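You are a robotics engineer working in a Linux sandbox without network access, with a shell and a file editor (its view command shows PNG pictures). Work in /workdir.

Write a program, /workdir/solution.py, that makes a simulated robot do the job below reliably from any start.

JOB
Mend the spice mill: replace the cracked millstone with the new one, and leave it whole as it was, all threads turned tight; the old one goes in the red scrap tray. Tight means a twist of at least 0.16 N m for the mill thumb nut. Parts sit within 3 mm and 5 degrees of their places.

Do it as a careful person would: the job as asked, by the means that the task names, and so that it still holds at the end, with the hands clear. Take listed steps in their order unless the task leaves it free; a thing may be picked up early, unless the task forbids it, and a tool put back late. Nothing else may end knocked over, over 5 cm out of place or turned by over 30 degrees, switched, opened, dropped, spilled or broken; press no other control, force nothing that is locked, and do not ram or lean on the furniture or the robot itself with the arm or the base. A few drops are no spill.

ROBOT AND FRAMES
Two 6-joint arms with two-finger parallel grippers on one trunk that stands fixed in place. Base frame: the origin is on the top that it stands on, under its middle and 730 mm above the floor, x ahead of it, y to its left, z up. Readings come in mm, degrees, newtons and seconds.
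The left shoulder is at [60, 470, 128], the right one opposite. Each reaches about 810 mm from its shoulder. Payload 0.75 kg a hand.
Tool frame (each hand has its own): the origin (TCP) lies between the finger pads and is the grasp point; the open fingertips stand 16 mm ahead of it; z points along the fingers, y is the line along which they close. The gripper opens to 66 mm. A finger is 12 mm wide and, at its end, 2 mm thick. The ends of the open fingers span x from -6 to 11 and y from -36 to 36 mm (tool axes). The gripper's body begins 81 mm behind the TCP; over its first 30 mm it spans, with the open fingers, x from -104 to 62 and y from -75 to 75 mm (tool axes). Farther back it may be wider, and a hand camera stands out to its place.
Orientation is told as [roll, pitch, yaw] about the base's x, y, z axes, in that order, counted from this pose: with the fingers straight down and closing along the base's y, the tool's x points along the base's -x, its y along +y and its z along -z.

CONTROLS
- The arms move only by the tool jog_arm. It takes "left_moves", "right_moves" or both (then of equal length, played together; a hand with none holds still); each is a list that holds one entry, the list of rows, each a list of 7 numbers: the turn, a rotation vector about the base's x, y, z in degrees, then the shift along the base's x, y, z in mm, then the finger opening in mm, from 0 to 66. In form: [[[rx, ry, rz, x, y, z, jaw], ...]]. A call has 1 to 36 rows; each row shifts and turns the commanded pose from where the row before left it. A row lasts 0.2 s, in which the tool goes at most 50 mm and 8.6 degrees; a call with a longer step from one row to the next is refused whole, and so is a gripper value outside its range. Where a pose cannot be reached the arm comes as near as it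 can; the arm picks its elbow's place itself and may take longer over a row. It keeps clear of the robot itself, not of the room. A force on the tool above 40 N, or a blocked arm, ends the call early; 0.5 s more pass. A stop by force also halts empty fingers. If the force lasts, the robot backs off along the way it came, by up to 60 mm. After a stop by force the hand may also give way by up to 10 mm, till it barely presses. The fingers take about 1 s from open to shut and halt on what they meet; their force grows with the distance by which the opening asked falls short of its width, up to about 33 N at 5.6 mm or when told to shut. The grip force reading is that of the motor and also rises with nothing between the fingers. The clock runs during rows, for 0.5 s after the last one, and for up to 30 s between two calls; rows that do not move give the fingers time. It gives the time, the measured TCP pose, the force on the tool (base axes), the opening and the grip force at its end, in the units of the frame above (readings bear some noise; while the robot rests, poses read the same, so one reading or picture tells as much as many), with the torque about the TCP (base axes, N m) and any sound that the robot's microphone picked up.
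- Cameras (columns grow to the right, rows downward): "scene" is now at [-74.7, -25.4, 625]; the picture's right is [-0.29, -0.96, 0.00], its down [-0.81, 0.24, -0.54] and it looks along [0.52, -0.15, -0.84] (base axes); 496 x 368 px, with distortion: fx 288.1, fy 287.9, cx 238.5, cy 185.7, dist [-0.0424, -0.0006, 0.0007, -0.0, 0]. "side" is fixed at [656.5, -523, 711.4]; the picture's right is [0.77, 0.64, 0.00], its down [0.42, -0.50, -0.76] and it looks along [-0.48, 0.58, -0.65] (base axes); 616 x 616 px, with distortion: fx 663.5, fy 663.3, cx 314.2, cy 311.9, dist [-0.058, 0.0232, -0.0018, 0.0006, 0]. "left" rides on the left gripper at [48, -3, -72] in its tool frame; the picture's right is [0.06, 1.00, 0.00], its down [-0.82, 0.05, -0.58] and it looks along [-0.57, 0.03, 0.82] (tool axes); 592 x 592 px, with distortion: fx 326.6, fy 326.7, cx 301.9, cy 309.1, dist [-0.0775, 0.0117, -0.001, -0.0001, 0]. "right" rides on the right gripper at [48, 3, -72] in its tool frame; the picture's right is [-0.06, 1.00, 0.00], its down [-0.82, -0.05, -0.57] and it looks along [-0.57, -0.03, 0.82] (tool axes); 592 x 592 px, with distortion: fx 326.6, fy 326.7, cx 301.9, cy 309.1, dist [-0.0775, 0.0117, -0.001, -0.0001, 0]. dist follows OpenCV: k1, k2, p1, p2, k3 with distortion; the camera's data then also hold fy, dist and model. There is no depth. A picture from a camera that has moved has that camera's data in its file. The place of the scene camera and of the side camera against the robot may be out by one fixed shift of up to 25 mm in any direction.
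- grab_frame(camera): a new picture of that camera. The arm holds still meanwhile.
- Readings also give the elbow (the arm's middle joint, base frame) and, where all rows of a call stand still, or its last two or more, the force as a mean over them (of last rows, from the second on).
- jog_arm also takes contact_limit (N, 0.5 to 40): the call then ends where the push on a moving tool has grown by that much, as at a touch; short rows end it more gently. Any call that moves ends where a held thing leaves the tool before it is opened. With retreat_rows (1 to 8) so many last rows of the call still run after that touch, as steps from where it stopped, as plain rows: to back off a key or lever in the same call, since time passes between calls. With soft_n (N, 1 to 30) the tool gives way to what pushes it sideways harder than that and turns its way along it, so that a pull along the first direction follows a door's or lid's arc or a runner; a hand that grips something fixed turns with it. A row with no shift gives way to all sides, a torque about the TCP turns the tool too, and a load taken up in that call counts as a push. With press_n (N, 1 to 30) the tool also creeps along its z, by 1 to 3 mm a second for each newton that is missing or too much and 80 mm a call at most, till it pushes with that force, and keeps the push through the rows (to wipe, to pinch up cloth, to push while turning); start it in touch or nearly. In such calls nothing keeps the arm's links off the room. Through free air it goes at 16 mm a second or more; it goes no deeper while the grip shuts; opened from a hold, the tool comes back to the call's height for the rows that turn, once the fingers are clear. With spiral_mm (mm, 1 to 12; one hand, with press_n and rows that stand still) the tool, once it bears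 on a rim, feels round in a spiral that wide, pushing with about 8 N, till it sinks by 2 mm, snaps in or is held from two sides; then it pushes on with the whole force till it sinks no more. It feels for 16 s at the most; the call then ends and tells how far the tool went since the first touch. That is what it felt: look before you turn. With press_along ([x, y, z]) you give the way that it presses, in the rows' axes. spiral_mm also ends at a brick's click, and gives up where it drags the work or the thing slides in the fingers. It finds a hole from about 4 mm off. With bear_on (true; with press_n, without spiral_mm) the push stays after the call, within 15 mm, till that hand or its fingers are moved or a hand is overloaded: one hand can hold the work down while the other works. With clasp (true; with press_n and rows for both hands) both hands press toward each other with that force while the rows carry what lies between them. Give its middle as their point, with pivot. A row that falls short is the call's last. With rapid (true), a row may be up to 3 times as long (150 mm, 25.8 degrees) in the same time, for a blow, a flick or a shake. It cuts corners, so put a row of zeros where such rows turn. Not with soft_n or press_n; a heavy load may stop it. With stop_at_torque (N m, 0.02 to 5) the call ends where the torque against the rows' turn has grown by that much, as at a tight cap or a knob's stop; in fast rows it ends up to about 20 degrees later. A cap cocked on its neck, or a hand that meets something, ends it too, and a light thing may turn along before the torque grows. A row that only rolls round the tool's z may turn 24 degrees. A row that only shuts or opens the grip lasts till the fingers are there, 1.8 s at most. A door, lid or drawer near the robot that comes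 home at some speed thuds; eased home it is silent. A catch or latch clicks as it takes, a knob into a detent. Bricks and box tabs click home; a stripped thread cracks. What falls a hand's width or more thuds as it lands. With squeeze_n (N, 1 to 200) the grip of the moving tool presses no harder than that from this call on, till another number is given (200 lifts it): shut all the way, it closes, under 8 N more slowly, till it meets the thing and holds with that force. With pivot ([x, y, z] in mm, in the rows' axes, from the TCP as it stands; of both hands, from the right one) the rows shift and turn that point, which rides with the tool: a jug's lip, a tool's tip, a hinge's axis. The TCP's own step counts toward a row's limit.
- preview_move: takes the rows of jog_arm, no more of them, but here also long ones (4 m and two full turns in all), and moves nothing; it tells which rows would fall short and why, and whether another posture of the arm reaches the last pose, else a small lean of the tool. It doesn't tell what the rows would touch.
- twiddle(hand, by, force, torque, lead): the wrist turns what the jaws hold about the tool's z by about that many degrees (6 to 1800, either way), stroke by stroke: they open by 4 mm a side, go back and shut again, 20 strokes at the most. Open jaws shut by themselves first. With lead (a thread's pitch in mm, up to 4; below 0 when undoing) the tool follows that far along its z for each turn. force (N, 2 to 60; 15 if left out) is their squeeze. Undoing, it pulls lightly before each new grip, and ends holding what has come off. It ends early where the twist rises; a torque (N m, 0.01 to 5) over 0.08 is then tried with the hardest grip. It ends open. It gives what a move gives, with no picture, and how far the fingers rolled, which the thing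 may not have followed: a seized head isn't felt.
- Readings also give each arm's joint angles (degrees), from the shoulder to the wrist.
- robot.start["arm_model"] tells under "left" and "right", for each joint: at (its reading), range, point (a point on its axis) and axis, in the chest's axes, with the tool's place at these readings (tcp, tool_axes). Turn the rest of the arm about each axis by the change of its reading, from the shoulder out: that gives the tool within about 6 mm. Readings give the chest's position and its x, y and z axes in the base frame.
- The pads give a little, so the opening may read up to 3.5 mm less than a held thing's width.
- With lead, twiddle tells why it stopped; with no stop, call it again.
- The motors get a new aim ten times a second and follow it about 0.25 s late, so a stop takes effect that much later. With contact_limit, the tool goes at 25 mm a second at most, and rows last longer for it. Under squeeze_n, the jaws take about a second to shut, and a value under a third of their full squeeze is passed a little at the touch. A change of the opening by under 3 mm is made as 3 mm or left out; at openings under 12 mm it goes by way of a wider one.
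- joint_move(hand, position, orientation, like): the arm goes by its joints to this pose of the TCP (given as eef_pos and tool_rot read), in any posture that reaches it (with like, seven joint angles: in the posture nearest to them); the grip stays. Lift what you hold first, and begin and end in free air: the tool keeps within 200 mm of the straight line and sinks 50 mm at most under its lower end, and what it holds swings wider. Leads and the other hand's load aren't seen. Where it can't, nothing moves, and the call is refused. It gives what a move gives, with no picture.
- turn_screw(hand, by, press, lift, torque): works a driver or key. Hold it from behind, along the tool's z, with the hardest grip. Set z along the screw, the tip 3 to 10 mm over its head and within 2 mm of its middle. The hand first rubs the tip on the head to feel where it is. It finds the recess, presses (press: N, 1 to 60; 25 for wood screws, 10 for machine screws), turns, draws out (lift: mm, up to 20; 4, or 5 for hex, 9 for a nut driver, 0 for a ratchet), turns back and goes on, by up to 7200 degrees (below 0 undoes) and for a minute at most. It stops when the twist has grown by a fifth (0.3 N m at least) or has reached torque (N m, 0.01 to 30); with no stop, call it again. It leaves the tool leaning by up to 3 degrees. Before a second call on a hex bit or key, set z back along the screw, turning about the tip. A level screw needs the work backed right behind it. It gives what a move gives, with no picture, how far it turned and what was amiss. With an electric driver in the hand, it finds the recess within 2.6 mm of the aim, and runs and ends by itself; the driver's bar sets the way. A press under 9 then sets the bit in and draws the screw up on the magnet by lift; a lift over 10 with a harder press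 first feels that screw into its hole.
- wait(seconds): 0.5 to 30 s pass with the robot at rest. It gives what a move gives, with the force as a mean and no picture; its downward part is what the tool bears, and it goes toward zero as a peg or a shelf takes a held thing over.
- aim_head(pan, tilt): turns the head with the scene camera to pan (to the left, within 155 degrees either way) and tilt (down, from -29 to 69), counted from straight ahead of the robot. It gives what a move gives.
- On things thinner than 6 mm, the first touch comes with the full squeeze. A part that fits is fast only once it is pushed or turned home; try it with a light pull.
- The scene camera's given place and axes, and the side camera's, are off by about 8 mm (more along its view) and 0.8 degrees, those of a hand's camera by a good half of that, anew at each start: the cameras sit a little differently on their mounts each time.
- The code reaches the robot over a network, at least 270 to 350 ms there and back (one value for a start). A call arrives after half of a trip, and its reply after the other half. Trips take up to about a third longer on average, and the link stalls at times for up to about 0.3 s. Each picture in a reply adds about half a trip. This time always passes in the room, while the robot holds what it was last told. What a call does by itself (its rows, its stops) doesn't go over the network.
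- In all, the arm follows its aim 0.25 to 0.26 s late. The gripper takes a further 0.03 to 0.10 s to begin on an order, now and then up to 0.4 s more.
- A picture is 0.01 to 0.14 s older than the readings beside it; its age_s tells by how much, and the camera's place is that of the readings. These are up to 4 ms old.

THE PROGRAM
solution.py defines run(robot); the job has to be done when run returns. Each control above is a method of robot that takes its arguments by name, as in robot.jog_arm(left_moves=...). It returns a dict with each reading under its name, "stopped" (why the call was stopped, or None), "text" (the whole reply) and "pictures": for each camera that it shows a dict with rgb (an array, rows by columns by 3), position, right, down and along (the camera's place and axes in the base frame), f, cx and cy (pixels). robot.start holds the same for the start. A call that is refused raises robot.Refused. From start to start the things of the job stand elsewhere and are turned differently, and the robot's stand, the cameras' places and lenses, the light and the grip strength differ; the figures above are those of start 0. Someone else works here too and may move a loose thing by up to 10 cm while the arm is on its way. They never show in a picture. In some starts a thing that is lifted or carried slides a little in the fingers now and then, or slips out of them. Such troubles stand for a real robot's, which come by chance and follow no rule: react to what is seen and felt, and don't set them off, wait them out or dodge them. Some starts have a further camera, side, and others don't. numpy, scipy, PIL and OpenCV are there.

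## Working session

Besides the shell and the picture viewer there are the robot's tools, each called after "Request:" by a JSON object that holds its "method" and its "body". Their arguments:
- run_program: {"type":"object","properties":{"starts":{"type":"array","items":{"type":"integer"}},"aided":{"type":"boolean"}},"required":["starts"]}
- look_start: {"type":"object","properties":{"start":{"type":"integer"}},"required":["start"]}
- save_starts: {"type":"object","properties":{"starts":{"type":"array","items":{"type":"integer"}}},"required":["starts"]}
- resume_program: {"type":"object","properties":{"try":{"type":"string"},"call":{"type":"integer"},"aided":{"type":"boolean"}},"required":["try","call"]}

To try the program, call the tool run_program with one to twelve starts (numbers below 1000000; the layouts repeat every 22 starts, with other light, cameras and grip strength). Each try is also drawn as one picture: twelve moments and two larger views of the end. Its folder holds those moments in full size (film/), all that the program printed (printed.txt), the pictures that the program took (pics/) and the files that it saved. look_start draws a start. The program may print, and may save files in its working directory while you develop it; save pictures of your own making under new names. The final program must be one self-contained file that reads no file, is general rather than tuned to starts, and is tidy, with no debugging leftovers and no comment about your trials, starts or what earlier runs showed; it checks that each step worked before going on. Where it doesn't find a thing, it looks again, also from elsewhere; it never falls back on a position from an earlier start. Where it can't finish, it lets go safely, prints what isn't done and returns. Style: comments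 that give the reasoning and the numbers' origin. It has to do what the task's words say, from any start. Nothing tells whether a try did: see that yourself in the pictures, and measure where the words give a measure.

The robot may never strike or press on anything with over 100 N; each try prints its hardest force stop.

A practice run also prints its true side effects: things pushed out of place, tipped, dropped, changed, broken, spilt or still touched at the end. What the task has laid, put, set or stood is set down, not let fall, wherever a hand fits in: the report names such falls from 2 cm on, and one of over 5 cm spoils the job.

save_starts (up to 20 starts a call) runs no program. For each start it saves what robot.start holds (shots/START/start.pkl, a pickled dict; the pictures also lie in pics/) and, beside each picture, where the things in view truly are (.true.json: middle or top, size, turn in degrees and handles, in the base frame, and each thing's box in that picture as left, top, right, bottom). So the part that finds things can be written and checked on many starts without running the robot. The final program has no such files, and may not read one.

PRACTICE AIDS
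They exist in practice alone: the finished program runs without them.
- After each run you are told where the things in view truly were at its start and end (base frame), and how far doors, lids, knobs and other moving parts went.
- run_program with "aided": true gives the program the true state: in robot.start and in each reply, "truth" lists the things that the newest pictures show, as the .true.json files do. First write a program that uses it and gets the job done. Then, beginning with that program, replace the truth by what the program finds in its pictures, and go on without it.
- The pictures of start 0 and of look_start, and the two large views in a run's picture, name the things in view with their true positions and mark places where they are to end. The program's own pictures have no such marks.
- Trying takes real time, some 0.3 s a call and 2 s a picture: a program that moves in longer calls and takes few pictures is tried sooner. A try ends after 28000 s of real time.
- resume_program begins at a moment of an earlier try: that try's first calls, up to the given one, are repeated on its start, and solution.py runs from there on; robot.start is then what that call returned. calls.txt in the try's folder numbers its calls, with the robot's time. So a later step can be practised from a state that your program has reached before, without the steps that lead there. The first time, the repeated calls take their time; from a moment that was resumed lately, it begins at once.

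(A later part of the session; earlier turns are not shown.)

```bash
cd /workdir; cat src/d_view.py src/f_scene.py
```

```text
# --------------------------------------------------------------------------
# Pictures, and fitting a shape's edges to them.
# --------------------------------------------------------------------------

class Fit:
    """A pose found in a picture.  'support' is the share of the edge points that
    should be in sight and do lie on an edge, 'spread' the covariance of the pose."""

    def __init__(self, at, support=0.0, count=0, score=0.0, spread=None):
        self.at, self.support, self.count, self.score, self.spread = at, support, count, score, spread


class View:
    """One picture with its camera.  'at' is the camera's pose (x right, y down,
    z ahead) and 'blinds' lists the (shape, pose) pairs that may hide things."""

    def __init__(self, picture):
        self.rgb = np.ascontiguousarray(picture['rgb'][..., :3])
        self.size = np.array(self.rgb.shape[1::-1])
        self.focal = np.array([picture['f'], picture.get('fy', picture['f'])], float)
        self.middle = np.array([picture['cx'], picture['cy']], float)
        self.lens = np.array(picture.get('dist', np.zeros(5)), float)
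        self.at = pose(picture['position'],
                       squared(np.column_stack([picture[axis] for axis in ('right', 'down', 'along')])))
        self.blinds = []
        # The square root gives edges in the shade a weight like that of lit ones.
        self.tone = cv2.GaussianBlur(16 * np.sqrt(self.rgb.astype(np.float32) + 4), (0, 0), 0.7)
        self.ridges = {}

    def tints(self):
        """Logarithms of red over green, of blue over green and of green, counted
        from those of the green table top; so light and colour cast drop out."""
        light = np.log(cv2.GaussianBlur(self.rgb.astype(np.float32), (0, 0), 1) + 6)
        tints = np.dstack([light[..., 0] - light[..., 1], light[..., 2] - light[..., 1], light[..., 1]])
        lit = tints[::3, ::3][light[::3, ::3, 1] > np.log(45)]
        green = -lit[:, 0] - 0.25 * np.maximum(lit[:, 1], -0.4)
        table = np.median(lit[green >= np.percentile(green, 80)], 0)
        return tints - np.median(lit[abs(lit - table)[:, :2].max(1) < 0.1], 0)

    def project(self, points):
        local = (np.asarray(points, float) - self.at[:3, 3]) @ self.at[:3, :3]
        depth = np.maximum(local[..., 2], 1.0)
        x, y = local[..., 0] / depth, local[..., 1] / depth
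        r2 = np.minimum(x * x + y * y, 3.0)
        k1, k2, p1, p2, k3 = self.lens
        gain = 1 + r2 * (k1 + r2 * (k2 + r2 * k3))
        return np.stack([x * gain + 2 * p1 * x * y + p2 * (r2 + 2 * x * x),
                         y * gain + 2 * p2 * x * y + p1 * (r2 + 2 * y * y)], -1) * self.focal + self.middle

    def holds(self, pixels, margin=0):
        return ((pixels >= margin) & (pixels <= self.size - 1 - margin)).all(-1)

    def in_sight(self, points, blinds):
        """Which points lie in the picture with no solid between them and the lens."""
        seen = self.holds(self.project(points), 5)
        towards = self.at[:3, 3] - points
        far = length(towards)
        # Fine steps near the point, where its own part hides it; coarser ones beyond.
        steps = np.cumsum(np.linspace(0.6, 3.4, 130))
        for shape, at in blinds:
            ids = np.flatnonzero(seen)
            share = np.minimum(steps / far[ids, None], 0.9)
            path = points[ids, None] + share[..., None] * towards[ids, None]
            seen[ids] = ~shape.solid(carry(inverse(at), path)).any(1)
        return seen

    def outline(self, shape, at, blinds=()):
        """The shape's edge points in sight, in its own frame, with their tangents."""
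        edges = shape.edges(carry(inverse(at), self.at[:3, 3]))
        points, tangents = (np.vstack(part) for part in zip(*edges))
        own = [] if isinstance(shape, Fingers) else [(shape, at)]
        seen = self.in_sight(carry(at, points), own + list(blinds) + self.blinds)
        return points[seen], tangents[seen]

    def across(self, points, tangents, at):
        """Pixels of edge points, and unit normals of the edges there."""
        pixels = self.project(carry(at, points))
        along = self.project(carry(at, points + 0.1 * tangents)) - pixels
        return pixels, along[:, ::-1] * [1, -1] / (length(along)[:, None] + 1e-9)

    def steps_across(self, pixels, normals, reach):
        """Offsets and weights of the four clearest colour steps along each normal."""
        offsets = np.arange(-reach - 1, reach + 1.01, 0.5)
        probes = pixels[:, None] + offsets[:, None] * normals[:, None]
        along = (normals[:, ::-1] * [1, -1])[:, None]
        profile = sum(cv2.remap(self.tone, (probes + k * along).astype(np.float32), None, cv2.INTER_LINEAR,
                                borderMode=cv2.BORDER_REPLICATE) for k in (-1.5, -0.5, 0.5, 1.5)) / 4
        slope = length(profile[:, 2:] - profile[:, :-2])
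        before, here, after = slope[:, :-2], slope[:, 1:-1], slope[:, 2:]
        peaks = np.where((here >= after) & (here > before), here, 0)
        exact = offsets[2:-2] + 0.25 * (before - after) / np.minimum(before - 2 * here + after, -1e-6)
        best = np.argsort(-peaks, 1)[:, :4]
        strength = np.take_along_axis(peaks, best, 1)
        # Grain stays under a slope of about 2.5 a pixel; from 14 on a step is beyond doubt.
        weight = np.sqrt(np.clip((strength - 2.5) / 11.5, 0, 1))
        return np.where(strength > 0, np.take_along_axis(exact, best, 1), 0), weight

    def ridge_maps(self, slack):
        """Edge strength for eight directions, each edge widened by 'slack' pixels."""
        if slack not in self.ridges:
            soft = cv2.GaussianBlur(self.tone, (0, 0), 1.0)
            dx, dy = cv2.Sobel(soft, -1, 1, 0) / 8, cv2.Sobel(soft, -1, 0, 1) / 8
            slopes = np.array([length(dx * np.float32(c) + dy * np.float32(s))
                               for c, s, _ in (heading(22.5 * k) for k in range(8))])
            clear = np.sqrt(np.clip((slopes - 1.5) / 9, 0, 1)) * (slopes / (slopes.max(0) + 1e-6)) ** 8
            disc = cv2.getStructuringElement(cv2.MORPH_ELLIPSE, (2 * slack + 1,) * 2)
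            self.ridges[slack] = np.array([cv2.blur(cv2.dilate(layer, disc), (slack + 1 | 1,) * 2)
                                           for layer in clear])
        return self.ridges[slack]

    def sweep(self, shape, guess, shifts, blinds=(), slack=2, keep=4):
        """Coarse search: the best few distinct poses among the guess's shifts."""
        points, tangents = self.outline(shape, guess, blinds)
        if len(points) < 10:
            return [(0.0, guess)]
        points, tangents = (part[::len(points) // 250 + 1] for part in (points, tangents))
        normals = self.across(points, tangents, guess)[1]
        layer = np.round(np.degrees(np.arctan2(normals[:, 1], normals[:, 0])) / 22.5).astype(int) % 8
        pixels = np.round(self.project(carry(guess, points) + shifts[:, None])).astype(int)
        inside = self.holds(pixels)
        pixels = np.clip(pixels, 0, self.size - 1)
        scores = (self.ridge_maps(slack)[layer, pixels[..., 1], pixels[..., 0]] * inside).mean(1)
        found = []
        for _ in range(keep):
            best = scores.argmax()
            if scores[best] <= 0:
                break
            found.append((scores[best], pose(shifts[best]) @ guess))
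            scores[abs(pixels[:, ::10] - pixels[best, ::10]).max(-1).mean(1) < 2 * slack + 1] = 0
        return found or [(0.0, guess)]

    def refine(self, shape, start, prior, doubt, blinds=(), reaches=(7, 4, 2.5)):
        """Pull the shape's edges onto the picture's.  'doubt' gives the standard
        deviations of the prior pose: three shifts, three turns about its middle."""
        at, stiffness = start, np.diag(1 / np.asarray(doubt, float) ** 2)
        middle = shape.height / 2 * UP
        for stage, reach in enumerate(reaches):
            if stage != 1:
                points, tangents = self.outline(shape, at, blinds)
            if len(points) < 10:
                return Fit(start)
            anchors, normals = self.across(points, tangents, at)
            offsets, weights = self.steps_across(anchors, normals, reach)
            rows = np.arange(len(points))
            for width in reach * np.array([0.6, 0.45, 0.33, 0.27]):
                world, pivot = carry(at, points), carry(at, middle)
                pixels = self.project(world)
                gaps = offsets - ((pixels - anchors) * normals).sum(1)[:, None]
                belief = weights * np.exp(-0.5 * (gaps / width) ** 2)
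                choice = belief.argmax(1)
                gap, belief = gaps[rows, choice], belief[rows, choice]
                moves = [np.broadcast_to(axis, world.shape) for axis in np.eye(3)]
                moves += [np.cross(np.radians(axis), world - pivot) for axis in np.eye(3)]
                slopes = np.column_stack([((self.project(world + 0.05 * move) - pixels) * normals).sum(1) / 0.05
                                          for move in moves])
                # Neighbouring points share their errors, so each counts as if good to 1.5 px.
                weighted = slopes.T * belief / 1.5 ** 2
                strayed = np.r_[pivot - carry(prior, middle), turn_vector(at @ inverse(prior))]
                firmness = weighted @ slopes + stiffness
                at = nudged(at, np.linalg.solve(firmness, weighted @ gap - stiffness @ strayed), pivot)
        support = np.mean((abs(gap) < 1.0) & (belief > 0.15))
        penalty = 0.5 * strayed @ stiffness @ strayed
        return Fit(at, support, len(points), (belief.sum() - penalty) / (len(points) + 10), np.linalg.inv(firmness))

    def starts(self, shape, guesses, within, blinds, tries):
        """The likeliest poses up to 'within' mm sideways of these guesses."""
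        # Steps of about three pixels, coarser (with wider edges) for a wide search.
        pixel = length(carry(guesses[0], shape.height / 2 * UP) - self.at[:3, 3]) / self.focal[0]
        slack = int(np.clip(within / pixel / 25, 2, 5))
        ticks = np.arange(0, within + 1e-6, 1.4 * slack * pixel)
        ticks = np.r_[-ticks[:0:-1], ticks]
        shifts = np.array([(x, y, 0) for x in ticks for y in ticks])
        starts = [start for guess in guesses for start in self.sweep(shape, guess, shifts, blinds, slack, min(tries, 5))]
        return [at for _, at in sorted(starts, key=lambda start: -start[0])[:tries]]

    def find(self, shape, prior, doubt, within, yaws=(0,), blinds=(), tries=3):
        """Search sideways and over some yaws, then refine."""
        starts = self.starts(shape, [prior @ upright((0, 0, 0), yaw) for yaw in yaws], within, blinds, tries)
        return max((self.refine(shape, start, prior, doubt, blinds) for start in starts), key=lambda fit: fit.score)

    def settle(self, shape, fit, prior, doubt, pivot, blinds=()):
        """Rings look much alike when a part is tilted and shifted together, so a fit
        can stick there.  Jog it about a point of the part for as long as that helps."""
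        for size in (1.0, 1.0, 0.5, 0.5):
            point, before = carry(fit.at, pivot), fit
            sight = (point - self.at[:3, 3]) / length(point - self.at[:3, 3])
            jogs = np.array([[*(4 * sight), 0, 0, 0], [0, 0, 0, *(5 * self.at[:3, 0])],
                             [0, 0, 0, *(5 * np.cross(self.at[:3, 0], UP))]])
            fit = max([fit] + [self.refine(shape, nudged(fit.at, size * jog, point), prior, doubt, blinds, (10, 5, 2.5))
                               for jog in (*jogs, *-jogs)], key=lambda other: other.score)
            if fit.score < before.score + 0.01 and fit.support > 0.6:
                break
        return fit


# --------------------------------------------------------------------------
# The table as a whole: colours laid out on a ground plan.
# --------------------------------------------------------------------------

CELL = 5.0
GROUND = np.stack(np.meshgrid(np.arange(-450, 850, CELL), np.arange(-850, 850, CELL), [0.0], indexing='ij'), -1)[:, :, 0]


def cell_of(place):
    """Index into a ground plan."""
    index = np.round((np.asarray(place)[..., :2] - GROUND[0, 0, :2]) / CELL).astype(int)
    return tuple(np.moveaxis(np.clip(index, 0, np.array(GROUND.shape[:2]) - 1), -1, 0))


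def disc(radius):
    return cv2.getStructuringElement(cv2.MORPH_ELLIPSE, (2 * int(radius / CELL) + 1,) * 2)


def room_round(blocked):
    """For each cell, the distance to the nearest blocked one."""
    return CELL * cv2.distanceTransform((~blocked).astype(np.uint8), cv2.DIST_L2, 5)


class Plan:
    """What one picture shows of the table."""

    def __init__(self, view):
        self.view = view
        red, blue, bright = np.moveaxis(view.tints, -1, 0)
        # Measured from the table's: stone and paper +0.17 in both; brass +0.4 and
        # under -0.3; the tray over +0.9 in red.  The table strays by 0.08 and 0.11.
        self.masks = {'table': (red > -0.15) & (red < 0.085) & (blue > -0.3) & (blue < 0.09) & (bright > -1.1),
                      'white': (red > 0.05) & (red < 0.3) & (blue > 0.07) & (blue < 0.4) & (bright > 0),
                      'brass': (red > 0.2) & (red < 0.7) & (blue < -0.2) & (bright > -0.9),
                      'red': (red > 0.6) & (blue > -0.5) & (bright > -1.6)}
        self.bare = cv2.morphologyEx(self.layer('table', 0), cv2.MORPH_OPEN, disc(10)) > 0.5
        cells = np.argwhere(cv2.morphologyEx(self.bare.astype(np.uint8), cv2.MORPH_OPEN, disc(25)))
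        self.top = np.zeros(self.bare.shape, np.uint8)
        if len(cells):
            cv2.fillConvexPoly(self.top, cv2.convexHull(cells[:, ::-1].astype(np.int32)), 1)

    def layer(self, colour, z):
        """Which cells show this colour, for things at the height z."""
        points = GROUND + z * UP
        local = (points - self.view.at[:3, 3]) @ self.view.at[:3, :3]
        seen = cv2.remap(self.masks[colour].astype(np.float32), self.view.project(points).astype(np.float32),
                         None, cv2.INTER_NEAREST, borderValue=0)
        return seen * (local[..., 2] > 0.6 * length(local[..., :2]))

    def patches(self, colour, z, radius, keep=4):
        """Middles of patches of this colour and size on the table, the clearest first."""
        inner, outer = disc(radius), disc(1.7 * radius)
        layer = self.layer(colour, z)
        inside, whole = (cv2.filter2D(layer, -1, kernel.astype(np.float32)) for kernel in (inner, outer))
        clear = inside / inner.sum() - 2 * (whole - inside) / (outer.sum() - inner.sum())
        clear *= cv2.dilate(self.top, disc(30))
        found = []
        while len(found) < keep and clear.max() > 0.15:
            found.append(GROUND[np.unravel_index(clear.argmax(), clear.shape)])
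            clear[length(GROUND - found[-1]) < 1.5 * radius] = 0
        return found

    def find(self, shape, colour, z, radius, yaws, least=0.55):
        """The best fit of a shape among the patches of its colour, or None."""
        fits = [self.view.find(shape, upright(place), (25, 25, 15, 1.5, 1.5, 180), 40, yaws, tries=5)
                for place in self.patches(colour, z, radius)]
        return max((fit for fit in fits if fit.support > least), key=lambda fit: fit.score, default=None)

    def leaflet(self):
        """The cells taken up or hidden by the tall paper leaflet: white, and twice a stone's size."""
        white = cv2.morphologyEx(self.layer('white', 0), cv2.MORPH_CLOSE, disc(20))
        labels = cv2.connectedComponents(cv2.morphologyEx(white, cv2.MORPH_OPEN, disc(15)).astype(np.uint8))[1]
        on_table = np.bincount(labels[self.top > 0], minlength=labels.max() + 1) * CELL ** 2
        return (on_table[labels] > 11000) & (labels > 0)
```

```bash
cd /workdir; cat src/e_hand.py
```

```text
# --------------------------------------------------------------------------
# Arms.  The joints truly stand some degrees off their readings, so each hand
# learns these offsets, and its camera's seat, from its own pictures.
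# --------------------------------------------------------------------------

BERTH = 155.0   # from the axis of the robot's post: the gripper's body stands out by 108 mm


def gap_between(start, end, point=(0, 0, 0)):
    """Shift of a point that rides with the pose, and the turn, from start to end."""
    return np.r_[carry(end, point) - carry(start, point), turn_vector(end[:3, :3] @ start[:3, :3].T)]


def eased(rows):
    """Shares of a move that starts and ends softly and at its fastest would take so many rows."""
    count = int(1.6 * rows) + 1
    return (1 - np.cos(np.pi * np.arange(1, count + 1) / count)) / 2


def post_at(height):
    """Where the post's axis is at this height."""
    return POST_AXIS[:, 2] * height / POST_AXIS[2, 2]


class Arm:
    """One arm's kinematics, from the robot's own model."""

    MOVING = [0, 1, 3, 4, 5, 6]   # waist, shoulder, elbow, forearm, wrist, roll

    def __init__(self, start, side):
        model = start['arm_model'][side]
        chest = pose(start['chest position'], squared(np.transpose(start['chest axes'])))
        zero, points, axes = (np.array(model[key], float)[self.MOVING] for key in ('at', 'point', 'axis'))
        # The left arm is the right one's mirror image; here both count their turns alike.
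        self.sense = np.where([1, 0, 0, 1, 0, 1], np.sign(axes[0, 2]), 1)
        self.zero, self.range = zero * self.sense, np.array(model['range'], float)[self.MOVING]
        self.points = carry(chest, points)
        self.axes = axes @ chest[:3, :3].T * (self.sense / length(axes))[:, None]
        self.tool = chest @ pose(model['tcp'], squared(np.transpose(model['tool_axes'])))
        self.shoulder = self.points[1]

    def forward(self, joints, point=(0, 0, 0)):
        """The tool's pose, and how a point of the tool moves with each joint."""
        at, points, axes = np.eye(4), [], []
        for place, axis, angle in zip(self.points, self.axes, joints - self.zero):
            points.append(carry(at, place))
            axes.append(at[:3, :3] @ axis)
            rotation = turn(axis * angle)
            at = at @ pose(place - rotation @ place, rotation)
        at = at @ self.tool
        return at, np.vstack([np.radians(np.cross(axes, carry(at, point) - points)).T, np.transpose(axes)])

    def solve(self, goal, joints):
        for _ in range(25):
            at, slopes = self.forward(joints)
            step = np.linalg.solve(slopes.T @ slopes + 1e-4 * np.eye(6), slopes.T @ gap_between(at, goal))
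            joints = joints + step / max(1.0, abs(step).max() / 25)
            if abs(step).max() < 1e-3:
                break
        return joints

    def posture(self, goal):
        """The elbow-up posture for a pose with the fingers more or less down."""
        waist = bearing(carry(goal, [0, 0, -200]) - self.shoulder)   # the wrist is 200 mm behind the TCP
        joints = self.solve(goal, np.array([waist, 15, 70, 0, 95, wrap(waist - bearing(-goal[:3, 0]))]))
        return np.r_[joints[:5], wrap(joints[5])]

    def stretch(self, goal):
        """From the shoulder to the wrist; the arm is straight at 605 mm."""
        return length(carry(goal, [0, 0, -200]) - self.shoulder)

    def reaches(self, goal):
        """Whether a pose leaves each joint 10 degrees from its stops and the wrist bent."""
        joints = self.posture(goal)
        return (self.stretch(goal) < 588 and abs(gap_between(self.forward(joints)[0], goal)).max() < 0.5
                and joints[4] > 15 and (abs(joints - self.range.mean(1)) < np.ptp(self.range, axis=1) / 2 - 10).all())

    def above(self, goal, height):
        """The pose raised, and changed as far as that needs: drawn in at the end of the
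        arm's reach, and with the fingers tipped outwards where the wrist nears its stop."""
        at, outwards = raised(goal, height), bearing(goal[:3, 3] - self.shoulder)
        for _ in range(20 if height else 0):
            if self.stretch(at) > max(580, self.stretch(goal)):
                at = pose(-10 * heading(outwards)) @ at
            elif self.posture(at)[4] > 120:
                at = nudged(at, np.r_[0, 0, 0, -4 * heading(outwards + 90)], at[:3, 3])
        return at

    def stance(self, place, point, lean=0.0, roll=0.0):
        """The pose that brings a point of the tool to a place, with the fingers
        down but leaning away from the shoulder, and the last joint at 'roll'."""
        outwards = bearing(place - self.shoulder)
        rotation = turn(-lean * heading(outwards + 90)) @ turn((outwards - roll) * UP) @ FINGERS_DOWN
        return pose(place - rotation @ point, rotation)

    def lean_for(self, places, point):
        """The least lean that keeps the elbow bent, and the wrist off its stop at 126 degrees, at all these places."""
        for lean in range(0, 45, 5):
            goals = [self.stance(place, point, lean) for place in places]
            if all(self.stretch(goal) < 575 and self.posture(goal)[4] < 116 for goal in goals):
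                return lean
        return 45


class Hand:
    """An arm with its gripper and camera.  Poses are true ones, as far as known.

    A Kalman filter holds six joint offsets, the camera's shift and turn on its
    mount, and the mill's x, y and yaw, the one landmark that every look shares."""

    # Twice the spread that the task states: degrees for the joints, then mm and degrees.
    DOUBT = np.array([1.0, 1.2, 1.2, 2.5, 3.0, 2.5, 6, 6, 6, 0.5, 0.5, 0.5, 40, 40, 20])
    # A joint that reverses stands still for about 1.4 times this much of its command.
    SLACK = np.array([0.2, 0.9, 0.6, 0, 0.5, 0])

    def __init__(self, robot, side):
        self.robot, self.side, self.arm = robot, side, Arm(robot.start, side)
        self.state, self.spread = np.zeros(15), np.diag(self.DOUBT ** 2)
        self.joints = self.arm.zero
        self.note(robot.start)
        self.aim = self.seen_from = self.joints
        self.mount = inverse(self.arm.forward(self.joints)[0]) @ View(robot.start['pictures'][side]).at
        self.goal = self.at            # where the last move was to end
        self.jaw = OPEN                # the opening asked for
        self.load = None               # the part that is held
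        self.grip = None               # its pose in the tool frame
        self.handle = None             # its point between the pads
        self.held_width = None         # the opening with which it is held
        self.trained = False           # whether the offsets have been learnt
        self.scene_shift = np.zeros(3) # from the scene camera's places to this hand's
        self.course = np.zeros(6)      # the way each joint last ran
        self.adrift = True             # whether the command is only roughly known

    def note(self, reply):
        self.reply = reply
        rotation = Rotation.from_euler('xyz', reply[self.side + '_tool_rot'], degrees=True).as_matrix()
        self.joints = self.arm.solve(pose(reply[self.side + '_eef_pos'], rotation @ FINGERS_DOWN),
                                     np.array(reply[self.side + '_joint angles'])[Arm.MOVING] * self.arm.sense)
        self.width = reply[self.side + '_width']
        self.force = np.array(reply[self.side + '_wrist_force'])
        self.twist = float(np.dot(reply[self.side + '_wrist_torque'], (rotation @ FINGERS_DOWN)[:, 2]))
        return reply

    def tool_for(self, state):
        return self.arm.forward(self.joints + state[:6])[0]

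    def camera_for(self, state):
        return self.tool_for(state) @ nudged(self.mount, state[6:12], self.mount[:3, 3])

    @staticmethod
    def mill_for(state):
        return upright([*state[12:14], 0], state[14])

    @property
    def at(self):
        return self.tool_for(self.state)

    @property
    def mill(self):
        return self.mill_for(self.state)

    def expect_mill(self, at):
        """Forget where the mill stood and start again from this guess."""
        self.state[12:] = *at[:2, 3], yaw_of(at)
        self.spread[12:, :] = self.spread[:, 12:] = 0
        self.spread[12:, 12:] = np.diag(self.DOUBT[12:] ** 2)

    def loosen(self, by):
        """The mill may have been nudged by about this many mm and half as many degrees."""
        self.spread[12:, 12:] += np.diag(np.square([by, by, by / 2]))

    def look(self):
        view = View(self.robot.grab_frame(camera=self.side)['pictures'][self.side])
        # The joints creep on a little after a move; the picture's pose is the newer reading.
        self.joints = self.arm.solve(view.at @ inverse(self.mount), self.joints)
        view.at = self.camera_for(self.state)
        view.blinds = [(Fingers(self.width + (2 if self.load else 0)), self.at)]
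        return view

    def learn(self, view, shape, fit, expected, floor):
        """Update the filter with a fit whose pose should be expected(state).
        'floor' is the error of the fit that its spread does not show."""
        # The offsets change with posture: about 0.1 degree for each 10 of travel.
        travel = min(length((self.joints - self.seen_from)[:5]), 30)
        self.spread[:6, :6] += np.eye(6) * (0.02 + 0.006 * travel) ** 2
        self.seen_from = self.joints
        seen, middle = inverse(view.at) @ fit.at, shape.height / 2 * UP

        def misfit(state):
            return gap_between(self.camera_for(state) @ seen, expected(state), middle)

        state = self.state
        for _ in range(3):
            miss = misfit(state)
            slopes = np.column_stack([(misfit(state + 0.01 * step) - miss) / 0.01 for step in np.eye(15)])
            gain = self.spread @ slopes.T @ np.linalg.inv(
                slopes @ self.spread @ slopes.T + fit.spread + np.diag(np.square(floor)))
            state = self.state - gain @ (miss + slopes @ (self.state - state))
        self.state, self.spread = state, (np.eye(15) - gain @ slopes) @ self.spread
        camera = self.camera_for(state)
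        view.blinds = [(blind, camera @ inverse(view.at) @ at) for blind, at in view.blinds]
        view.at, fit.at = camera, camera @ seen

    def reset_aim(self):
        """Rows only tell steps; a move by joints gives the command a known value."""
        joints, self.adrift = self.joints, False
        try:
            self.note(self.robot.joint_move(hand=self.side, position=self.reply[self.side + '_eef_pos'],
                                            orientation=self.reply[self.side + '_tool_rot'],
                                            like=self.reply[self.side + '_joint angles']))
            self.aim = joints
        except self.robot.Refused:
            self.adrift = True   # close to the robot's body it finds no way; the estimate has to do

    def play(self, aims, **options):
        """Command these postures, one a row, with the present opening."""
        poses, lag = [self.arm.forward(self.aim)[0]], self.aim - self.joints
        for aim in aims:
            step = aim - self.aim
            self.course = np.where(abs(step) > 0.03, np.sign(step), self.course)
            # A row may go 50 mm and 8.6 degrees, or 24 degrees if it only rolls.
            gap = gap_between(poses[-1], self.arm.forward(aim)[0])
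            count = int(max(length(gap[:3]) / 47, length(gap[3:]) / (8.2 if step[:5].any() else 23))) + 1
            poses += [self.arm.forward(self.aim + step * (k + 1) / count)[0] for k in range(count)]
            self.aim = aim
        rows = [[*np.roll(gap_between(a, b), 3).tolist(), float(self.jaw)] for a, b in zip(poses, poses[1:])]
        for first in range(0, len(rows), 36):
            self.note(self.robot.jog_arm(**{self.side + '_moves': [rows[first:first + 36]]}, **options))
            if self.reply['stopped']:
                self.aim = self.joints   # a stop sets the command to the measured pose
                raise Trouble(self.reply['stopped'])
            if self.load and self.width < self.held_width - 2.5:
                raise Trouble(f'the {self.load.name} has slipped')
            if 'out of reach' in self.reply['text']:
                # The robot has changed the command to one that it can reach.
                self.aim, self.adrift = self.joints + lag, True
                raise OutOfReach('the arm does not reach there')

    def sag(self, at):
        """The hand hangs 11 mm below its command at a reach of 470 mm, and that
        grows with the square of the reach."""
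        return length((at[:3, 3] - self.arm.shoulder)[:2]) ** 2 / 20000

    def go(self, goal, pace=35.0):
        """A move through free air, eased at both ends, of at most 'pace' mm a row.
        Where the robot bends the way to keep clear of itself, the move goes on from there."""
        self.goal = goal
        for _ in range(3):
            if self.adrift:
                self.reset_aim()
            try:
                return self.play(self.way_to(raised(goal, self.sag(goal)), pace))
            except OutOfReach:
                dbg(' SHORT', gap_between(self.at, goal))
        if length((self.at - goal)[:3, 3]) > 30:
            raise OutOfReach('the arm does not reach there')
        self.reset_aim()

    def way_to(self, goal, pace):
        """Postures along a straight line, which bends where it would pass close to the post or the shoulder."""
        first, last = self.aim + self.state[:6], self.arm.posture(goal)
        start = self.arm.forward(first)[0]
        sweep = max(length(gap_between(start, goal)[3:]), abs(last[5] - last[0] - first[5] + first[0]))
        ends, aims = np.array([start[:3, 3], goal[:3, 3]]), []
        for share in eased(max(length(ends[1] - ends[0]) / pace, sweep / 7.5)):
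            place = ends[0] + share * (ends[1] - ends[0])
            for middle, berth in ((post_at(place[2] + 100), BERTH), (self.arm.shoulder, 230)):
                away = (place - middle) * [1, 1, 0]
                place = place + away * max(0, min(berth, *length((ends - middle)[:, :2])) / length(away) - 1)
            # The turn is blended by joints, so that the roll never passes its stop.
            joints = first + share * (last - first)
            aims.append(self.arm.solve(pose(place, self.arm.forward(joints)[0][:3, :3]), joints) - self.state[:6])
        return aims

    def roll(self, angle, pace=22.0, **options):
        """Turn the last joint alone; above zero is clockwise as seen from above."""
        self.play([self.aim + [0, 0, 0, 0, 0, share * angle] for share in eased(abs(angle) / pace)], **options)

    def step(self, goal, point=(0, 0, 0), gain=0.5, reverse=False):
        """One fine step, which also makes up a share of the last one's error.  The
        joints stick and slip by about 0.6 mm, so a gain near 1 would set them swinging.
        Turning a heavy joint back upsets the hand by a millimetre or two, so it keeps
        on the way it last ran unless the move itself leads back or it is far off."""
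        at, slopes = self.arm.forward(self.joints + self.state[:6], point)
        onward = gap_between(self.goal, goal, point)
        lacking, leading = (np.linalg.solve(slopes, gap) * self.course for gap in (gap_between(at, goal, point), onward))
        turning = lacking < -self.SLACK * np.where(reverse | (leading < -0.02), 0.4, 1.2)
        bound = np.where(turning, -self.course, self.course) * self.SLACK
        wanted = onward + gain * gap_between(at, self.goal, point)
        weights = 1 / np.array([0.25, 0.25, 0.5, 0.3, 0.3, 0.3])
        change = lsq_linear(slopes * weights[:, None], wanted * weights,
                            (np.where(bound > 0, 0, -8), np.where(bound < 0, 0, 8))).x
        rows, self.goal = int(length(slopes[:3] @ change) / 4) + 1, goal
        self.play([self.aim + bound * turning + change * (row + 1) / rows for row in range(rows)])

    def descend(self, goal, point, along=UP):
        """Bring the open fingers down in fine steps.  They may touch just short of
        the goal, and leaning ones, which are less well placed, a little sooner."""
        height, free = gap_between(goal, self.goal, point)[:3] @ along, min(self.force[2], 3)
        for left in (*np.linspace(height, 5, int(max(height - 1, 5) / 5.5) + 1)[1:], 2.5, 0):
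            self.step(pose(left * along) @ goal, point)
            behind = gap_between(self.goal, self.at, point)[2]
            if behind > 7 or (behind > 0.3 and self.force[2] > free + 8):
                self.shove([[0, 0, 1.5 + behind, 0, 0, 0]])
                if left + behind > 5 + 8 * length(along[:2]):
                    raise Trouble('the fingers have met something')
                return

    def rise(self, height, point=(0, 0, 0)):
        """Straight up: short steps while the joints reverse, then longer ones.  Their
        slack lets the hand lag by 8 mm; the heaviest part pulls with 8 N, the mill with 15."""
        start, risen = self.at, 0.0
        self.goal = start
        for stride in (3, 3, 4, 5, 7, *[11] * int(height / 10)):
            if risen < height:
                risen = min(height, risen + stride)
                self.step(raised(start, risen), point, reverse=True)
                dbg(' rise', risen, gap_between(self.goal, self.at, point), fz(self))
                if self.goal[2, 3] - self.at[2, 3] > (5 if self.force[2] < -13 else 18):
                    raise Trouble('the hand is held back')

    def shove(self, changes, point=(0, 0, 0)):
        """Move the command alone, by each of these changes from where it is now."""
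        command, aims = self.arm.forward(self.aim + self.state[:6])[0], [self.aim + self.state[:6]]
        for change in np.array(changes, float):
            aims.append(self.arm.solve(nudged(command, change, carry(command, point)), aims[-1]))
        self.play(np.array(aims[1:]) - self.state[:6])

    @property
    def hang(self):
        """How far the hand is below its command."""
        return self.arm.forward(self.aim)[0][2, 3] - self.arm.forward(self.joints)[0][2, 3]

    def aside(self, goal, share):
        """The pose drawn back towards the shoulder and round the waist."""
        outwards = bearing(goal[:3, 3] - self.arm.shoulder)
        return pose(share * (0.8 * heading(outwards + 90) - heading(outwards))) @ goal

    def set_jaw(self, opening, **options):
        self.jaw = float(np.clip(opening, 0, OPEN))
        self.play([self.aim], **options)
```

```bash
cd /workdir; sed -n 1,270p src/g_job.py
```

```text
# --------------------------------------------------------------------------
# The bench: what is where, and how a hand sees, takes and puts a part.
# --------------------------------------------------------------------------

PAD = np.array([2.0, 0.0, 11.0])   # where the pads bear, in the tool frame: they toe in at their tips
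CLEAR = SPINDLE_TOP + 16           # a height that passes over the spindle and the crank's knob
LOW = 90.0                         # a height that passes over the parts on the table
ROLL = 162.0                       # the last joint stops at 170 degrees either way
HEAD = (0, 68)                     # pan and tilt at which the scene camera takes in most of the table


def leaning(place, towards, lean, point=PAD):
    """The tool with its pads at a place, its fingers pointing down and by 'lean' towards a bearing."""
    rotation = turn(-lean * heading(towards + 90)) @ turn(towards * UP) @ FINGERS_DOWN
    return pose(place - rotation @ point, rotation)


class Bench:

    def __init__(self, robot):
        self.robot = robot
        self.hands = [Hand(robot, side) for side in ('left', 'right')]
        self.hand = None          # the hand that is at work
        self.old_stone = Part('cracked millstone', STONE, 42, 52, 29, 26, 200, (163,), 60)
        self.new_stone = Part('new millstone', STONE, 42, 52, 29, 26, 200, (163,), 60)
        self.sleeve = Part('drive sleeve', SLEEVE, 12.4, 85, 44, 20, 200, (154, 93), 60, [(91, 0)])
        self.hood = Part('mill hood', HOOD, 49.8, 33.8, 62, 46, 200, (52,), None, [(90, 0), (137, 0), (180, 0)])
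        self.hopper = Part('mill hopper', HOPPER, 28.7, 92, 26, 57.4, 15, (102,), None, [(54, 0), (90, 0), (180, 0)])
        self.crank = Part('mill crank', CRANK, 45, 140.3, 8.5, 26, 200, (151,), 360, [(90, 90), (90, -90)])
        self.nut = Part('mill thumb nut', NUT, 14.9, 152.8, 9.5, 30, 200, (163,), None, [(90, 0), (180, 0)])
        self.fitted = [self.old_stone, self.sleeve, self.hood, self.hopper, self.crank, self.nut]
        self.parts = self.fitted + [self.new_stone]
        self.mill = None          # the mill as the scene camera first saw it
        self.tray = None
        self.shift = np.zeros(3)  # from the scene camera's places to those noted for the tray and the parts
        self.crank_yaw = None     # the way the crank pointed at first, in the mill's frame
        self.leaflet = None       # for each cell of a ground plan, the distance to the leaflet
        self.inland = None        # and that to the table's edge
        self.bare = None          # the cells that were bare table at first

    # ---- Seeing from the head ----

    def survey(self):
        """The table as the head sees it, with the arms out of the picture unless they hold a part."""
        for hand in self.hands:
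            if not hand.load:
                self.rest(hand)
        return Plan(View(self.robot.grab_frame(camera='scene')['pictures']['scene']))

    def find_things(self):
        """Find the mill, the tray and the new stone, turning the head if need be."""
        mill = tray = stone = None
        for pan, tilt in (HEAD, (0, 55), (30, 62), (-30, 62), (60, 68), (-60, 68)):
            self.robot.aim_head(pan=pan, tilt=tilt)
            plan = self.survey()
            if (pan, tilt) == HEAD:
                self.leaflet, self.inland, self.bare = room_round(plan.leaflet()), room_round(plan.top == 0), plan.bare
            mill = mill or plan.find(self.mill_shape([self.crank]), 'brass', 70, 52, range(0, 90, 15))
            tray = tray or plan.find(TRAY, 'red', 15, 78, range(0, 180, 15))
            stone = stone or plan.find(STONE, 'white', 25, 42, (0, 20, 40))
            if mill and tray and stone:
                break
        else:
            raise Trouble('the mill, the tray or the new stone is not in view')
        if (pan, tilt) != HEAD:
            self.robot.aim_head(pan=HEAD[0], tilt=HEAD[1])
        dbg('scene', mill.at[:3, 3], mill.support, tray.at[:3, 3], tray.support, stone.at[:3, 3], stone.support)
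        self.mill, self.tray, self.new_stone.at = mill.at, flat(tray.at), flat(stone.at)

    def spot_costs(self, hand, spots, mill):
        """How ill each place suits an arm.  It should be near the mill and in easy reach, and the
        arm and its way there should keep the gripper's 130 mm from the leaflet and the mill."""
        shoulder = hand.arm.shoulder * [1, 1, 0]
        reach, arm, way = length(spots - shoulder), *(np.linspace(end, spots, 12) for end in (shoulder, mill))
        tall = np.minimum(self.leaflet[cell_of(arm)].min(0), self.leaflet[cell_of(way[4:])].min(0))
        lacks = [(3, 110 - self.inland[cell_of(spots)]), (10, reach - 480), (10, 130 - tall),
                 (20, 145 - length(arm - mill).min(0)), (3, 230 - length(way - shoulder).min(0))]
        cost = (length(spots - mill) + abs(reach - 350) + 2 * self.effort(hand) + 80 * (hand is not self.hand)
                + sum(weight * np.maximum(0, lack) for weight, lack in lacks))
        # The waist stops at 175 degrees, so places right behind the shoulder are out.
        return np.where((reach < 200) | (reach > 560) | (spots[:, 0] < shoulder[0] - 0.8 * reach), np.inf, cost)

    def free_spot(self, part, hands):
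        """One of these hands, and for it a place with bare table for the part and
        the fingers round it.  The place is as the scene camera has it."""
        room, need = room_round(~self.survey().bare), max(part.radius + 22, 58)
        mill, ground = self.hand.mill[:3, 3] - self.shift, GROUND + self.shift
        under_post = np.clip(ground, post_at(400) * [1, 0, 0], 0)
        spots = GROUND[(room > need - 15) & (length(ground - under_post) > BERTH) & (length(GROUND - mill) < 600)]
        best = np.inf, None, None
        for hand in hands if len(spots) else ():
            costs = self.spot_costs(hand, spots, mill) + 30 * np.maximum(0, need - room[cell_of(spots)])
            # The best few are tried with the gripper's own shape.
            for _ in range(20):
                cost, spot = costs.min(), spots[costs.argmin()]
                if cost >= best[0]:
                    break
                at = part.shape.laid(spot + self.shift, 0, bearing(spot - hand.arm.shoulder))
                goal = self.grasp(part, at, self.lean(part, spot, arm=hand.arm), arm=hand.arm)
                cost += 15 * self.crowding(goal, part.opening, part) + 300 * (not hand.arm.reaches(goal))
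                best = (cost, hand, spot) if cost < best[0] else best
                costs[length(spots - spot) < 20] = np.inf
        if not best[1]:
            raise Trouble('there is no free place on the table')
        dbg(' spot', best[1].side, best[2], room[cell_of(best[2])], best[0])
        return best[1:]

    # ---- Seeing from the hand ----

    def mill_shape(self, without=()):
        return Shape([BASE] + [(part.shape, part.on_mill) for part in self.fitted if part not in without], 163)

    def see_fingers(self, view):
        """The fingers in the hand's picture tell how its camera sits.  Their cut-outs
        also fit fairly well, so the search goes on until nearly every edge point fits."""
        hand, fingers = self.hand, Fingers(self.hand.width)
        view.blinds = []
        shifts = itertools.product((0, -4, 4, -8, 8), (0, -4, 4, -8, 8), (0, -7, 7, -14, 14))
        for shift in sorted(shifts, key=lambda shift: length(np.divide(shift, (1, 1, 2)))):
            fit = view.refine(fingers, pose(view.at[:3, :3] @ shift) @ hand.at, hand.at,
                              (6, 6, 6, 0.7, 0.7, 0.7), reaches=(14, 7, 3, 2))
            if fit.support > 0.92:
                dbg(' fingers', gap_between(hand.at, fit.at), fit.support)
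                hand.learn(view, fingers, fit, hand.tool_for, (0.3, 0.3, 0.4, 0.15, 0.15, 0.15))
                break
        view.blinds = [(fingers, hand.at)]
        return fit.support > 0.92

    def see_mill(self, view, doubt=3.0, without=()):
        """Fit the mill, expected within about 'doubt' mm, and learn from it."""
        hand, shape = self.hand, self.mill_shape(without)
        doubts = (doubt,) * 2 + (min(doubt, 15),) + (min(1 + doubt / 5, 4),) * 2 + (1 + doubt / 2,)
        fit = max((view.find(shape, raised(hand.mill, lift), doubts, 2.5 * doubt, (0, -20, 20) if doubt > 20 else (0,))
                   for lift in ((0, -15, 15) if doubt > 10 else (0,))), key=lambda fit: fit.score)
        dbg(' mill', gap_between(hand.mill, fit.at, 150 * UP), fit.support, fit.count, tru('spice mill base'))
        # A true fit has 0.55 to 0.9 of its points on edges, a chance one under 0.35.
        if fit.support < (0.55 if doubt > 10 else 0.45) or fit.count < 40:
            return False
        moved = length(gap_between(hand.mill, fit.at)[[0, 1, 5]])
        if hand.trained and moved > 3:
            hand.loosen(moved)
        hand.learn(view, shape, fit, hand.mill_for, (0.3, 0.3, 0.5, 0.2, 0.2, 0.3))
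        return True

    def see_part(self, view, part, guess, within, yaws=(0,), blinds=(), slant=3, least=0.6):
        doubt = (max(within, 2),) * 2 + (1 + slant, slant, slant, 8 if len(yaws) == 1 else 180)
        fit = view.find(part.shape, guess, doubt, within, yaws, blinds, tries=4)
        fit = view.settle(part.shape, fit, guess, doubt, part.hold * UP, blinds)
        dbg(' part', part.name, fit.at[:3, 3], gap_between(guess, fit.at), fit.support, fit.count, tru(part.name))
        return fit if fit.support > least and fit.count > 30 else None

    def see_on_mill(self, view, part, yaws=(0,)):
        """Measure how a part sits on the mill.  One picture gives depth to 1.5 mm only, and
        less for the white stone, so the part is fitted again at just the height of its seat.
        That fit counts unless the free one is elsewhere and clearly better."""
        mill, blinds = self.hand.mill, [(self.mill_shape([part]), self.hand.mill)]
        fit = self.see_part(view, part, mill @ part.on_mill, 3, yaws, blinds, least=0.5)
        if fit and part is not self.nut:
            near, droop = abs(fit.at[2, 3] - part.seat) < 3.5, 4 if part is self.crank else 0.3
            level = raised(flat(fit.at) if near else upright(mill[:3, 3], yaw_of(fit.at)), part.seat)
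            pinned = view.refine(part.shape, fit.at if near else level, level, (3, 3, 0.2, droop, droop, 8), blinds)
            fit = pinned if near or pinned.score > fit.score - 0.05 else fit
        if fit:
            part.on_mill = inverse(mill) @ fit.at
        return fit

    def see_load(self):
        """Look, and measure how the held part sits in the fingers; it may have slid in them."""
        hand, part = self.hand, self.hand.load
        view, doubt, fits = hand.look(), (3, 3, 3, 6, 6, 6), []
        # The fingers centre what they hold.
        guess = hand.at @ pose([0, -carry(hand.grip, hand.handle)[1], 0]) @ hand.grip
        for slide, (swing, spin) in itertools.product(np.arange(0, part.shape.height - part.hold + 4, 6),
                                                      ((0, 0), (10, 0), (-10, 0), (0, 12), (0, -12))):
            start = nudged(guess, np.r_[-slide * guess[:3, 2], swing * hand.at[:3, 1] + spin * guess[:3, 2]],
                           carry(hand.at, PAD))
            fit = view.refine(part.shape, start, start, doubt, reaches=(12, 6, 2.5))
            fits.append(view.settle(part.shape, fit, start, doubt, hand.handle))
            if fits[-1].support > 0.72:
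                break
        fit = max(fits, key=lambda fit: fit.score)
        dbg(' load', part.name, gap_between(guess, fit.at), fit.support, fit.count, (inverse(hand.at) @ fit.at)[:3, 3], np.degrees((inverse(hand.at) @ fit.at)[:2, 2]), tru(part.name), len(fits))
        if fit.support < 0.55:
            raise Trouble(f'the {part.name} is not in the hand')
        hand.grip, hand.held_width = inverse(hand.at) @ fit.at, hand.width
        view.blinds.append((part.shape, fit.at))
        return view

    # ---- Getting about ----

    def rest(self, hand):
        """Straight ahead of its shoulder and high up, an arm is out of the way and out of the picture."""
        goal = hand.arm.stance(hand.arm.shoulder * [1, 1, 0] + [330, 0, 320], np.zeros(3))
        if length(hand.at[:2, 3] - goal[:2, 3]) > 60:
            hand.go(hand.arm.above(hand.at, max(0, 320 - hand.at[2, 3])))
            hand.go(goal)

    def underside(self, at):
        """The height of the lowest point of the fingers and their load."""
        hand = self.hand
        tips = carry(at, [0, 0, 20])[2]
        return min(tips, hand.load.shape.foot(at @ hand.grip)[2] - 2) if hand.load else tips

    def crowding(self, at, opening, part=None, room=(3, 14)):
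        """By how many mm in all the gripper at this pose lacks the room that is wanted
        round its fingers and round its body.  The part that it is after does not count."""
        fingers = Fingers(opening).hull()
        points, wanted = carry(at, np.vstack([fingers, GRIPPER])), np.repeat(room, [len(fingers), len(GRIPPER)])
        things = [(self.mill_shape([part]), self.hand.mill), (WALLS, self.tray), (POST, np.eye(4))]
        things += [(FOOT, pose(hand.arm.shoulder * [1, 1, 0])) for hand in self.hands]
        things += [(other.shape, other.at) for other in self.parts if other not in (part, *self.fitted)]
        gaps = [shape.gaps(carry(inverse(place), points)) for shape, place in things]
        gaps += [self.leaflet[cell_of(points - self.shift)], np.r_[wanted[:len(fingers)], points[len(fingers):, 2]]]
        return sum(max(0, (wanted - gap).max()) for gap in gaps)

    def travel(self, goal):
        """Up, then across to above the goal, then down to it."""
        hand = self.hand
        start, end = hand.at[:3, 3], goal[:3, 3]
        if length((end - start)[:2]) > 30 or length(gap_between(hand.at, goal)[3:]) > 20:
            way = np.linspace(start, end, 20)
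            berth = 150 + 100 * max(length(at[:2, 2]) for at in (hand.at, goal))   # a leaning hand needs more
            level = CLEAR if length((way - hand.mill[:3, 3])[:, :2]).min() < berth else LOW
            if self.underside(hand.at) < level - 8:
                hand.go(hand.arm.above(hand.at, level - self.underside(hand.at)), pace=20)
            hand.go(hand.arm.above(goal, max(0, level - self.underside(goal))))
        if abs(gap_between(hand.goal, goal)).max() > 0.1:
            hand.go(goal, pace=25)

    def approach(self, goal, point):
        """Come to rest in free air at this pose, slantwise from above, so that
        all joints have taken up their slack and none has to come back."""
        hand = self.hand
        self.travel(hand.aside(raised(goal, 48), 14))
        hand.go(hand.aside(raised(goal, 16), 4), pace=12)
        for height, share, gain in ((8, 1.5, 0.9), (3, 0.4, 0.6), (0, 0, 0.5)):
            hand.step(hand.aside(raised(goal, height), share), point, gain)
        dbg(' approach', gap_between(goal, hand.at, point))

    def look_at(self, place, height, roll=0.0):
        """A picture with this place about in the middle of the part below the fingers;
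        from higher up or farther back if something is in the gripper's way."""
        arm, options = self.hand.arm, []
        for up, back in sorted(itertools.product((0, 30, 60, 100), (0, 35, 70)), key=sum):
            point = np.array([-15 - back, 0, height + up])
            goal = arm.stance(place, point, arm.lean_for([place + 15 * UP], point + [15, 0, 0]), roll)
            options.append((self.crowding(goal, self.hand.jaw, room=(12, 7)), goal))
            if options[-1][0] < 1:
                break
        self.travel(min(options, key=lambda option: option[0])[1])
        return self.hand.look()

    def overlook(self, roll=0.0, height=135.0):
        return self.look_at(carry(self.hand.mill, 90 * UP), height, roll)

    def find_mill(self):
        """Look at the mill from above; if it has been moved, search wider and from other sides."""
        self.hand.jaw = OPEN
        for roll, height, doubt in ((0, 135, 4), (0, 165, 15), (0, 165, 45), (60, 165, 45), (-60, 165, 45)):
            view = self.overlook(roll, height)
            if self.see_mill(view, doubt):
                if doubt > 10:
                    view = self.overlook()
                    self.see_mill(view)
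                return view
        raise Trouble('the mill is not in view')

    def train(self):
```

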